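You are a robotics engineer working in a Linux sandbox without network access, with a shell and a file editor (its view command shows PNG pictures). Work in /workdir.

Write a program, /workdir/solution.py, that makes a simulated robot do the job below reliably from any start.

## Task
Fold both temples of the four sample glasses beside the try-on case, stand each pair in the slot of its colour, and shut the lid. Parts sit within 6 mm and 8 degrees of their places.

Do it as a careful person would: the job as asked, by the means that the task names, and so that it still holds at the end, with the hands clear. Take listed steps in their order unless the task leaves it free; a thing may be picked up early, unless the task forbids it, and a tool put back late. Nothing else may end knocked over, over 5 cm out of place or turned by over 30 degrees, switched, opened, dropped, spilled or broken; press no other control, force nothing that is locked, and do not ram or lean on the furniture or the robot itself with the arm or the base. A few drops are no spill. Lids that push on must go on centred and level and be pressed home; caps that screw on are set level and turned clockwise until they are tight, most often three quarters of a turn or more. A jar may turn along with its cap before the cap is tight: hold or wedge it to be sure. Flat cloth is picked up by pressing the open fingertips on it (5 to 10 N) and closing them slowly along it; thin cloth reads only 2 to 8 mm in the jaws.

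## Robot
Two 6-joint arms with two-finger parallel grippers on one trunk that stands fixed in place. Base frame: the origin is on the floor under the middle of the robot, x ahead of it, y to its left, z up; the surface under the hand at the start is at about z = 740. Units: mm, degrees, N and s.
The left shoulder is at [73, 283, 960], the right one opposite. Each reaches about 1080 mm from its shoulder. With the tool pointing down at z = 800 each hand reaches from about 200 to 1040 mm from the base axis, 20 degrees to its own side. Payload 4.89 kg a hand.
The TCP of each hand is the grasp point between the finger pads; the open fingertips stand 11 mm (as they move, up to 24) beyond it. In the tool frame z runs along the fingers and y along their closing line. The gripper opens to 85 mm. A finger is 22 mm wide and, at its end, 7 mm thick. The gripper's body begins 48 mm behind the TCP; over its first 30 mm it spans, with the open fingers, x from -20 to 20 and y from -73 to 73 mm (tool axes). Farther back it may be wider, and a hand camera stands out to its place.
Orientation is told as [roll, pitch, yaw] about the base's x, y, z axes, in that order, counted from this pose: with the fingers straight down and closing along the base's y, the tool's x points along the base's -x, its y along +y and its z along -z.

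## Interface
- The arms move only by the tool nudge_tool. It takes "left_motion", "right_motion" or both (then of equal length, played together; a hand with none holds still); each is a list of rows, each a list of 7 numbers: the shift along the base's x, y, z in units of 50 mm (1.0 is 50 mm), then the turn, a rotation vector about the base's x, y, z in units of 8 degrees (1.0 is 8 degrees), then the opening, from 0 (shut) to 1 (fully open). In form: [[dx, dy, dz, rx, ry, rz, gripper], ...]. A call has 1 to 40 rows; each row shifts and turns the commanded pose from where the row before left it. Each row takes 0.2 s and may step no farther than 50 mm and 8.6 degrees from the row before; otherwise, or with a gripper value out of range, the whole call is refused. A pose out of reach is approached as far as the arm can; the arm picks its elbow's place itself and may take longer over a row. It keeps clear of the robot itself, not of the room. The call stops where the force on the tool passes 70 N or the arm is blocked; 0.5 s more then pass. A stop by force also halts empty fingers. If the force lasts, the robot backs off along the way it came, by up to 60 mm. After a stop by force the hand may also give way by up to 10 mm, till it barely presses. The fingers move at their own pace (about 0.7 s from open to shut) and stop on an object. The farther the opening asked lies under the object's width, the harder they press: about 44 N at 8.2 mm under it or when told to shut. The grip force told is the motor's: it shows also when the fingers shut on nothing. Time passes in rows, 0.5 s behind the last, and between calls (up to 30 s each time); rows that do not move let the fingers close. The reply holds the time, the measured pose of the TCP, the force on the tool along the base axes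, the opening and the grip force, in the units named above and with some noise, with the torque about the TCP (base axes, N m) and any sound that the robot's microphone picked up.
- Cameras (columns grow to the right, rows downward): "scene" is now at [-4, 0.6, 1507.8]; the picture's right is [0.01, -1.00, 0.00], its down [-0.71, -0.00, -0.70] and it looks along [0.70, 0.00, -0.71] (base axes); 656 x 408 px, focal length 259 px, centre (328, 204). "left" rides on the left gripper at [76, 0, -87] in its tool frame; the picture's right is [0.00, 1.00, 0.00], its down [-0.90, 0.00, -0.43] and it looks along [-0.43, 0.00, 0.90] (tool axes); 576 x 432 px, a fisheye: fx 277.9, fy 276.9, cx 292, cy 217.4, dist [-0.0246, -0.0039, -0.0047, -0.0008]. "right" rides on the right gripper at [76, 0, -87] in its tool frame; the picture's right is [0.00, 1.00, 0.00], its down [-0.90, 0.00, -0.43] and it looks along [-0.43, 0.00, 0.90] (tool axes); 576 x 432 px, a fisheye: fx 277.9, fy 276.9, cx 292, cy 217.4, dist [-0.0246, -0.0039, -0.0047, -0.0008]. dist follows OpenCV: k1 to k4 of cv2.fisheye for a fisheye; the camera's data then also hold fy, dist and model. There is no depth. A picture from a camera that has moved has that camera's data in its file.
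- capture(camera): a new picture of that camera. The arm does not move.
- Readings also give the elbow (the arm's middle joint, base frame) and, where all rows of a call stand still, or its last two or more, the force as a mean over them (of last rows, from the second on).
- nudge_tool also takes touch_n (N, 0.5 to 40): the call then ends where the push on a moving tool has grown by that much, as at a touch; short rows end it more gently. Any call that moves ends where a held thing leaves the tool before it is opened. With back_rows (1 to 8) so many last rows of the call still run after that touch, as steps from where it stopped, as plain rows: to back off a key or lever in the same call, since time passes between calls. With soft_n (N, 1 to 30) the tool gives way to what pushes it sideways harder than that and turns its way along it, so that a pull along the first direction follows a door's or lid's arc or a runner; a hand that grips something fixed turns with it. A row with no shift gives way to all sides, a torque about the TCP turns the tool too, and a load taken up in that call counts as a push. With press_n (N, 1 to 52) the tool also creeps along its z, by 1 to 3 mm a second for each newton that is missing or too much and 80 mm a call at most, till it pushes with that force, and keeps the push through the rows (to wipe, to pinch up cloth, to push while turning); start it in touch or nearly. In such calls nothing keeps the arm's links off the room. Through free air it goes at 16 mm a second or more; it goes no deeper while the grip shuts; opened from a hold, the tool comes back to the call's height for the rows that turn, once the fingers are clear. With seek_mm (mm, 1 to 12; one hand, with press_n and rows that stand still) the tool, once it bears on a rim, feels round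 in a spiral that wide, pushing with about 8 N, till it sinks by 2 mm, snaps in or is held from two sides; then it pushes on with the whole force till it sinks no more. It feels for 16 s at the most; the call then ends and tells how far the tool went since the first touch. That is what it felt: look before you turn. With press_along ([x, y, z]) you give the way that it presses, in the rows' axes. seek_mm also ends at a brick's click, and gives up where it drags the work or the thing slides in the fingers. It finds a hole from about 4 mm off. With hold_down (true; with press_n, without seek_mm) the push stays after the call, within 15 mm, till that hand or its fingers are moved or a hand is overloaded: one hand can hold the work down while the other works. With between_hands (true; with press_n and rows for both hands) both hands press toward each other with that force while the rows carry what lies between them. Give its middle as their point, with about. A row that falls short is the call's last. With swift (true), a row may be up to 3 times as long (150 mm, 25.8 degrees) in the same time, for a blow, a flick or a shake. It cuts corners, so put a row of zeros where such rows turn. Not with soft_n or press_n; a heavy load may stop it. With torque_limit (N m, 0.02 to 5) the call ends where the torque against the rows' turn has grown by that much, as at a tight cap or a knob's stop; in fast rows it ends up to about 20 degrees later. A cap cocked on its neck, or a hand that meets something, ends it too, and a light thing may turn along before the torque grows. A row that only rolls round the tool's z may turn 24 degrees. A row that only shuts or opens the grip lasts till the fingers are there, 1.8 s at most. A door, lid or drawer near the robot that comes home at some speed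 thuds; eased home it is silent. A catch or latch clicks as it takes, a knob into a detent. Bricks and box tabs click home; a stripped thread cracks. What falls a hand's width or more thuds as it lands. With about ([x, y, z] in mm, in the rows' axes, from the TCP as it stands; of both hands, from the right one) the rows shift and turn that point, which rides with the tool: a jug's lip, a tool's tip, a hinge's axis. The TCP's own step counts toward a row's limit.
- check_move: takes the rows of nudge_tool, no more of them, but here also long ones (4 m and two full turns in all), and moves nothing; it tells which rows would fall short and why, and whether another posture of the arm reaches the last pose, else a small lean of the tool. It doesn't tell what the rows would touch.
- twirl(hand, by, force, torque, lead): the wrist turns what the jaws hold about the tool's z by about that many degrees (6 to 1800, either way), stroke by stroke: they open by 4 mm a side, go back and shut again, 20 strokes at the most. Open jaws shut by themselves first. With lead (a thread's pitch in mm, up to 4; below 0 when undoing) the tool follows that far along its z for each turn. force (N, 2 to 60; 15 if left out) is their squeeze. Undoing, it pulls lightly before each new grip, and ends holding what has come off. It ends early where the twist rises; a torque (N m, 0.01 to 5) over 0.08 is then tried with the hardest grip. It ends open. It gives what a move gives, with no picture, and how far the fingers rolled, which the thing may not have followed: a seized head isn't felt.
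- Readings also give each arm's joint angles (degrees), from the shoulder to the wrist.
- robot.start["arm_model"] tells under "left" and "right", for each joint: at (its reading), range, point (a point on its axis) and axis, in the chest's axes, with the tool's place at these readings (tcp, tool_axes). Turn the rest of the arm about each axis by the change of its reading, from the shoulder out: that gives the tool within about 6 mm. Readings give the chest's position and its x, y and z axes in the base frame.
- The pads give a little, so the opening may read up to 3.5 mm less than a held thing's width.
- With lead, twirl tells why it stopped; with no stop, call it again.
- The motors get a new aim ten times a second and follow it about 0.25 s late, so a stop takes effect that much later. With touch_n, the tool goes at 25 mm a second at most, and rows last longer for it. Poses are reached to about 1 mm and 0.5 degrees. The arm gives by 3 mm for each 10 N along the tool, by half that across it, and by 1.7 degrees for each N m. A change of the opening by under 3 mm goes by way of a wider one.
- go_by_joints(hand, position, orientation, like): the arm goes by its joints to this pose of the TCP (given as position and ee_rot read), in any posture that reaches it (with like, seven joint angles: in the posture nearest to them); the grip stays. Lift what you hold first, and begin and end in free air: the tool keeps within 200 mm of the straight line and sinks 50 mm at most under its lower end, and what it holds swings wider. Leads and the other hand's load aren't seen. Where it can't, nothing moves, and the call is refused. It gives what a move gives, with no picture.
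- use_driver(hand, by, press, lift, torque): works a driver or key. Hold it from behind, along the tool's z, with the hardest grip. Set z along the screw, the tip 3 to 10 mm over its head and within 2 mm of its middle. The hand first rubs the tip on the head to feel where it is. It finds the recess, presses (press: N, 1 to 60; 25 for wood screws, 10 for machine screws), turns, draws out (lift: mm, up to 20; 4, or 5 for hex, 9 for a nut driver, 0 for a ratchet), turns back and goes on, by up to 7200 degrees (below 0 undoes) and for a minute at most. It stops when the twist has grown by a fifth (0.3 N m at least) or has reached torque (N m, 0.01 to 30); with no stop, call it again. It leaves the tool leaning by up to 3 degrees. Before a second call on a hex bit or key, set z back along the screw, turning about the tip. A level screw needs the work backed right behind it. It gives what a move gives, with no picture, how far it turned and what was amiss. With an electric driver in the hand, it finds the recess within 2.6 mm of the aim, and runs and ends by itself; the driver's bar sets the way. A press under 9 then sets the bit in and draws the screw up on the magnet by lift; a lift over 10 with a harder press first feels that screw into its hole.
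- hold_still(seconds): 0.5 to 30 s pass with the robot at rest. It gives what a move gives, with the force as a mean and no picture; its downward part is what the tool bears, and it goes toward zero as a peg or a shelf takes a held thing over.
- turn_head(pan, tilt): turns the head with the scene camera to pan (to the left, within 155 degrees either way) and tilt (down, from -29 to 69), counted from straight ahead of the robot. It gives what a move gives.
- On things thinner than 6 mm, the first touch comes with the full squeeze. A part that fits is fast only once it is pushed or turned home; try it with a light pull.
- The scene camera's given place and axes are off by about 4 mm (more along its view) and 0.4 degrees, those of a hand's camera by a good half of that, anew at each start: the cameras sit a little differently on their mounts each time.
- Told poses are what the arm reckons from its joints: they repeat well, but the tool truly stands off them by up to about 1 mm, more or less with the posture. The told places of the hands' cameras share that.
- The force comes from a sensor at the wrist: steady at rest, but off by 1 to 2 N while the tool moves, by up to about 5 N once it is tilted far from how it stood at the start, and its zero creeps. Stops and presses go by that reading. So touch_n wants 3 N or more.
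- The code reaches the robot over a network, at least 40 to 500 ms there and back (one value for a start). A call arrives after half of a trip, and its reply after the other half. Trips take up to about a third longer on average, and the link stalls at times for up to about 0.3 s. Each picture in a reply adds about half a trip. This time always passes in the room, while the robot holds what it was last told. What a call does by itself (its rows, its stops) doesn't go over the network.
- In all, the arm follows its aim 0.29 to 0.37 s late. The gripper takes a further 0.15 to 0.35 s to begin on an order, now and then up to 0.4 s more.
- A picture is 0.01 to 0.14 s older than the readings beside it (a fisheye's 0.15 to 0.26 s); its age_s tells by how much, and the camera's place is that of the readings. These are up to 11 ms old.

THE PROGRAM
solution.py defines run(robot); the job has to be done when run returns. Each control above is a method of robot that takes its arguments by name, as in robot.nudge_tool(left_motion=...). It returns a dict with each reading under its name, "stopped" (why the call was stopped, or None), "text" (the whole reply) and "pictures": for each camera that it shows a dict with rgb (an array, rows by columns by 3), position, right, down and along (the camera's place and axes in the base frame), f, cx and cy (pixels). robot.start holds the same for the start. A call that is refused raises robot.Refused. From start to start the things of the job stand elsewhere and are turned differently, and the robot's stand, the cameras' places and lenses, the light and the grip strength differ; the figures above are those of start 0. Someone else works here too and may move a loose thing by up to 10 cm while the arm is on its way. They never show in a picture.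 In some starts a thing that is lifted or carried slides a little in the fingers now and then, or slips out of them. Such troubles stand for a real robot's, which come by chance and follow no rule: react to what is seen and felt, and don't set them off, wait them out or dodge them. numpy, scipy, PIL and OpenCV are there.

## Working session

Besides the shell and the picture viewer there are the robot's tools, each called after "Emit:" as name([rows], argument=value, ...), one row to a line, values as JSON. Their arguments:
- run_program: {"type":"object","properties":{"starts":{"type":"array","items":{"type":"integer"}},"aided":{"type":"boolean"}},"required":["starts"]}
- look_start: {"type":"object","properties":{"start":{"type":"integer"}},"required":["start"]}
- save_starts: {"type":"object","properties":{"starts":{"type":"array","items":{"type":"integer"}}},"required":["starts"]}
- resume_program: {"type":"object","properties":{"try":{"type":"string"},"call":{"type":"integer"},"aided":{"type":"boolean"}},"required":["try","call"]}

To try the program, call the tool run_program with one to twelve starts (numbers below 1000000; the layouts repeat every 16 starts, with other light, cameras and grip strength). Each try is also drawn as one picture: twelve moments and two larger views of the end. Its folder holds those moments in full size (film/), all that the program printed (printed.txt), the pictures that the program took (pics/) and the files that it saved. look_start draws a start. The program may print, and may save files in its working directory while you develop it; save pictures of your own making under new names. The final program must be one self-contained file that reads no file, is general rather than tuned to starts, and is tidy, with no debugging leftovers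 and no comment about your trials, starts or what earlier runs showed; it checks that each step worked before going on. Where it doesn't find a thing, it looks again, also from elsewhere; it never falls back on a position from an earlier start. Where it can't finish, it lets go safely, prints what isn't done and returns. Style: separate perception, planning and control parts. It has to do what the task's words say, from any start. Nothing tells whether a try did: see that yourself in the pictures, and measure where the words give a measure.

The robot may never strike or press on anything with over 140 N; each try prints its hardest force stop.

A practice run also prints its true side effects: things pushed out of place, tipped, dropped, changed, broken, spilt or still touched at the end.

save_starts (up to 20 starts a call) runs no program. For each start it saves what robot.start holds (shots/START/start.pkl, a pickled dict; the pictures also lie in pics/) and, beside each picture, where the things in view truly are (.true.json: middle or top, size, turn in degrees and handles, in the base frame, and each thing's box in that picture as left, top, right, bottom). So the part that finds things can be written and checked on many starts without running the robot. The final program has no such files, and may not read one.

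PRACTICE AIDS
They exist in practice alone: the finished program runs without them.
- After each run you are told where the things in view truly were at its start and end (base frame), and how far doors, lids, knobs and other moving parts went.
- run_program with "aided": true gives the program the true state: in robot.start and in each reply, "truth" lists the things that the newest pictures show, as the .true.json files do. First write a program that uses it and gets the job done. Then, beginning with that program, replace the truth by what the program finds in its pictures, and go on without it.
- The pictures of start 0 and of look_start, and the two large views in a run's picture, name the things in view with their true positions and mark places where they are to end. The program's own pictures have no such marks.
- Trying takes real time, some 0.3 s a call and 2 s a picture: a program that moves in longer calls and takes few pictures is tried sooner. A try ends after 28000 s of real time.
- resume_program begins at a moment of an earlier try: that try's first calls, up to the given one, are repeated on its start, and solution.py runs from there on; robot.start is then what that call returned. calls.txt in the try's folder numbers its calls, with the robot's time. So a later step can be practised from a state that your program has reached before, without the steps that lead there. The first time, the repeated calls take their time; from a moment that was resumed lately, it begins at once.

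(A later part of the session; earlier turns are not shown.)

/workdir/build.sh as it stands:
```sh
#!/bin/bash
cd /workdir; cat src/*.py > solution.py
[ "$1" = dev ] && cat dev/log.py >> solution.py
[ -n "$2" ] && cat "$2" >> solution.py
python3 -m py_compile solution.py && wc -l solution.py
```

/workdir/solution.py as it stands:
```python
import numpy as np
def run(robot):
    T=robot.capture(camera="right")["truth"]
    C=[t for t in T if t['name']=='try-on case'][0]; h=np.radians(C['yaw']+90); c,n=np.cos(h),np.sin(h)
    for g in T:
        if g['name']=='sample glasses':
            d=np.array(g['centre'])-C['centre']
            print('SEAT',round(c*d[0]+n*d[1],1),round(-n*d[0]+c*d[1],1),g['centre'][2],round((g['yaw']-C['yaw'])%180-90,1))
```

Emit:
resume_program(try="033_start700013", call=294, aided=true)

```text
start 700013: the program ran to its end; ended at 552 s after 1 calls; force stops 0; side effects: none; picture: runs/037_start700013/film.png
truly, at the start (base frame, mm): try-on case middle [626.0, 63.0, 753.0], turned -114.0 degrees; sample glasses middle [753.0, -132.0, 758.0], turned -160.0 degrees; sample glasses middle [550.0, 235.0, 758.0], turned -7.0 degrees; sample glasses middle [583.0, -136.0, 758.0], turned 175.0 degrees; sample glasses middle [848.0, 141.0, 758.0], turned -16.0 degrees; teal left temple middle [647.0, -213.0, 747.0], turned to -0.0 degrees (shut 0.0, open 89.0); teal right temple middle [508.0, -201.0, 747.0], turned to -0.0 degrees (shut 0.0, open 89.0); job ticket middle [645.0, -412.0, 773.0], turned -90.0 degrees; red right temple middle [712.0, -223.0, 747.0], turned to 0.0 degrees (shut 0.0, open 89.0); edging block middle [603.0, -400.0, 756.0], turned -90.0 degrees; edging block middle [558.0, -400.0,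 756.0], turned -90.0 degrees; yellow left temple middle [489.0, 314.0, 747.0], turned to 0.0 degrees (shut 0.0, open 89.0); edging block middle [513.0, -400.0, 756.0], turned -90.0 degrees; job ticket middle [715.0, -412.0, 773.0], turned -90.0 degrees; yellow right temple middle [628.0, 297.0, 747.0], turned to 0.0 degrees (shut 0.0, open 89.0); job ticket middle [750.0, -412.0, 773.0], turned -90.0 degrees
truly, at the end (base frame, mm): try-on case middle [626.0, 63.0, 753.0], turned -114.0 degrees; sample glasses middle [655.0, 131.0, 763.0], turned 156.0 degrees; sample glasses middle [635.0, 81.0, 763.0], turned -24.0 degrees; sample glasses middle [615.0, 37.0, 763.0], turned -24.0 degrees; sample glasses middle [594.0, -4.0, 763.0], turned -24.0 degrees; purple right temple middle [600.0, 4.0, 752.0], turned to 89.0 degrees (shut 0.0, open 89.0); purple left temple middle [598.0, 10.0, 752.0], turned to 85.2 degrees (shut 0.0, open 89.0); teal right temple middle [621.0, 46.0, 752.0], turned to 89.0 degrees (shut 0.0, open 89.0); try-on case lid middle [755.0, 5.0, 842.0], turned to 112.0 degrees (shut 0.0, open 112.0); teal left temple middle [619.0, 52.0, 752.0], turned to 85.2 degrees (shut 0.0, open 89.0); yellow right temple middle [641.0, 89.0, 752.0], turned to 89.0 degrees (shut 0.0, open 89.0); yellow left temple middle [639.0, 95.0, 752.0], turned to 85.2 degrees (shut 0.0, open 89.0); red right temple middle [647.0, 119.0, 752.0], turned to 85.2 degrees (shut 0.0, open 89.0); red left temple middle [653.0, 121.0, 752.0], turned to 89.0 degrees (shut 0.0, open 89.0); thumb nut middle [527.0, 485.0, 747.0], turned -90.0 degrees; telescope bridge middle [564.0, 565.0, 753.0], turned -90.0 degrees
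truly, parts that move: teal left temple turns from 0 (shut) to 89 (open) degrees: -0 at the start, -0 to 85.2 on the way, 85.2 at the end; teal right temple turns from 0 (shut) to 89 (open) degrees: -0 at the start, -0 to 89 on the way, 89 at the end; red right temple turns from 0 (shut) to 89 (open) degrees: 0 at the start, 0 to 85.2 on the way, 85.2 at the end; yellow left temple turns from 0 (shut) to 89 (open) degrees: 0 at the start, 0 to 85.2 on the way, 85.2 at the end; yellow right temple turns from 0 (shut) to 89 (open) degrees: 0 at the start, 0 to 89 on the way, 89 at the end; purple left temple turns from 0 (shut) to 89 (open) degrees: 0 at the start, 0 to 85.2 on the way, 85.2 at the end; purple right temple turns from 0 (shut) to 89 (open) degrees: 0 at the start, 0 to 89 on the way, 89 at the end; try-on case lid turns from 0 (shut) to 112 (open) degrees: 112 at the start, 112 to 112 on the way, 112 at the end
SEAT -1.2 73.9 763.0 0.0
SEAT 0.9 20.1 763.0 0.0
SEAT 0.5 -28.2 763.0 0.0
SEAT -2.0 -74.2 763.0 0.0
```

```bash
cd /workdir && ./build.sh && cmp solution.py dev/solution_v1.py && cmp solution.py runs/033_start918271/solution.py && echo "restored v1"; tail -3 solution.py; grep -c truth solution.py; grep -h Trouble runs/02[67]_*/printed.txt runs/033_*/printed.txt | cut -c1-110
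```

```text
1666 solution.py
restored v1

def run(robot):
    Job(robot).run()
0
Trouble: the left hand was stopped: stopped in row 13 (left hand): the held thing left the tool; the commanded
Trouble: the red pair isn't in the fingers.
Trouble: the right hand was stopped: stopped in row 8 (right hand): the held thing left the tool; the commande
```

View /workdir/runs/033_start77783/film.png

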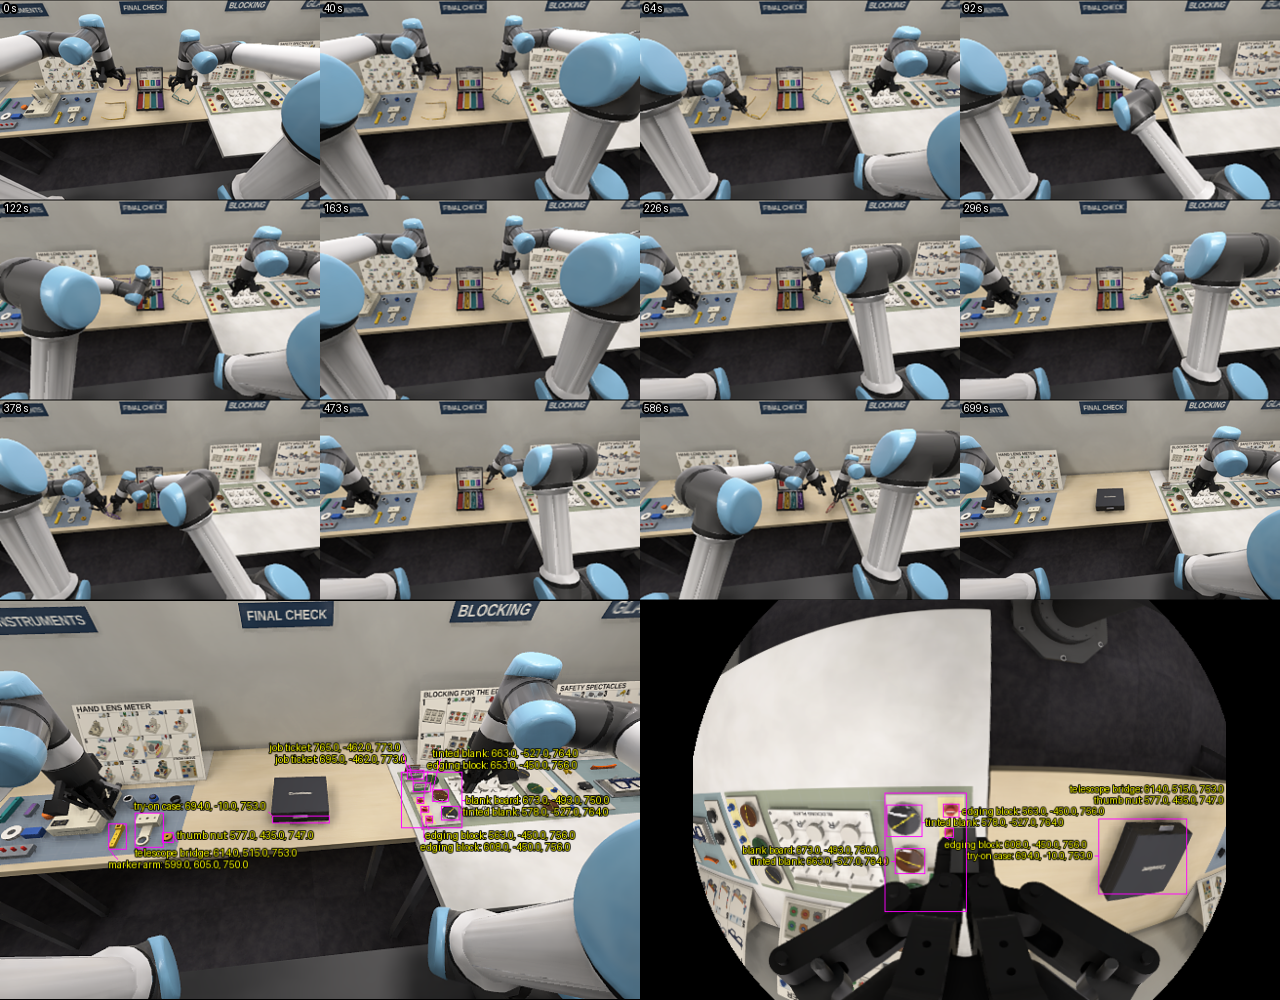

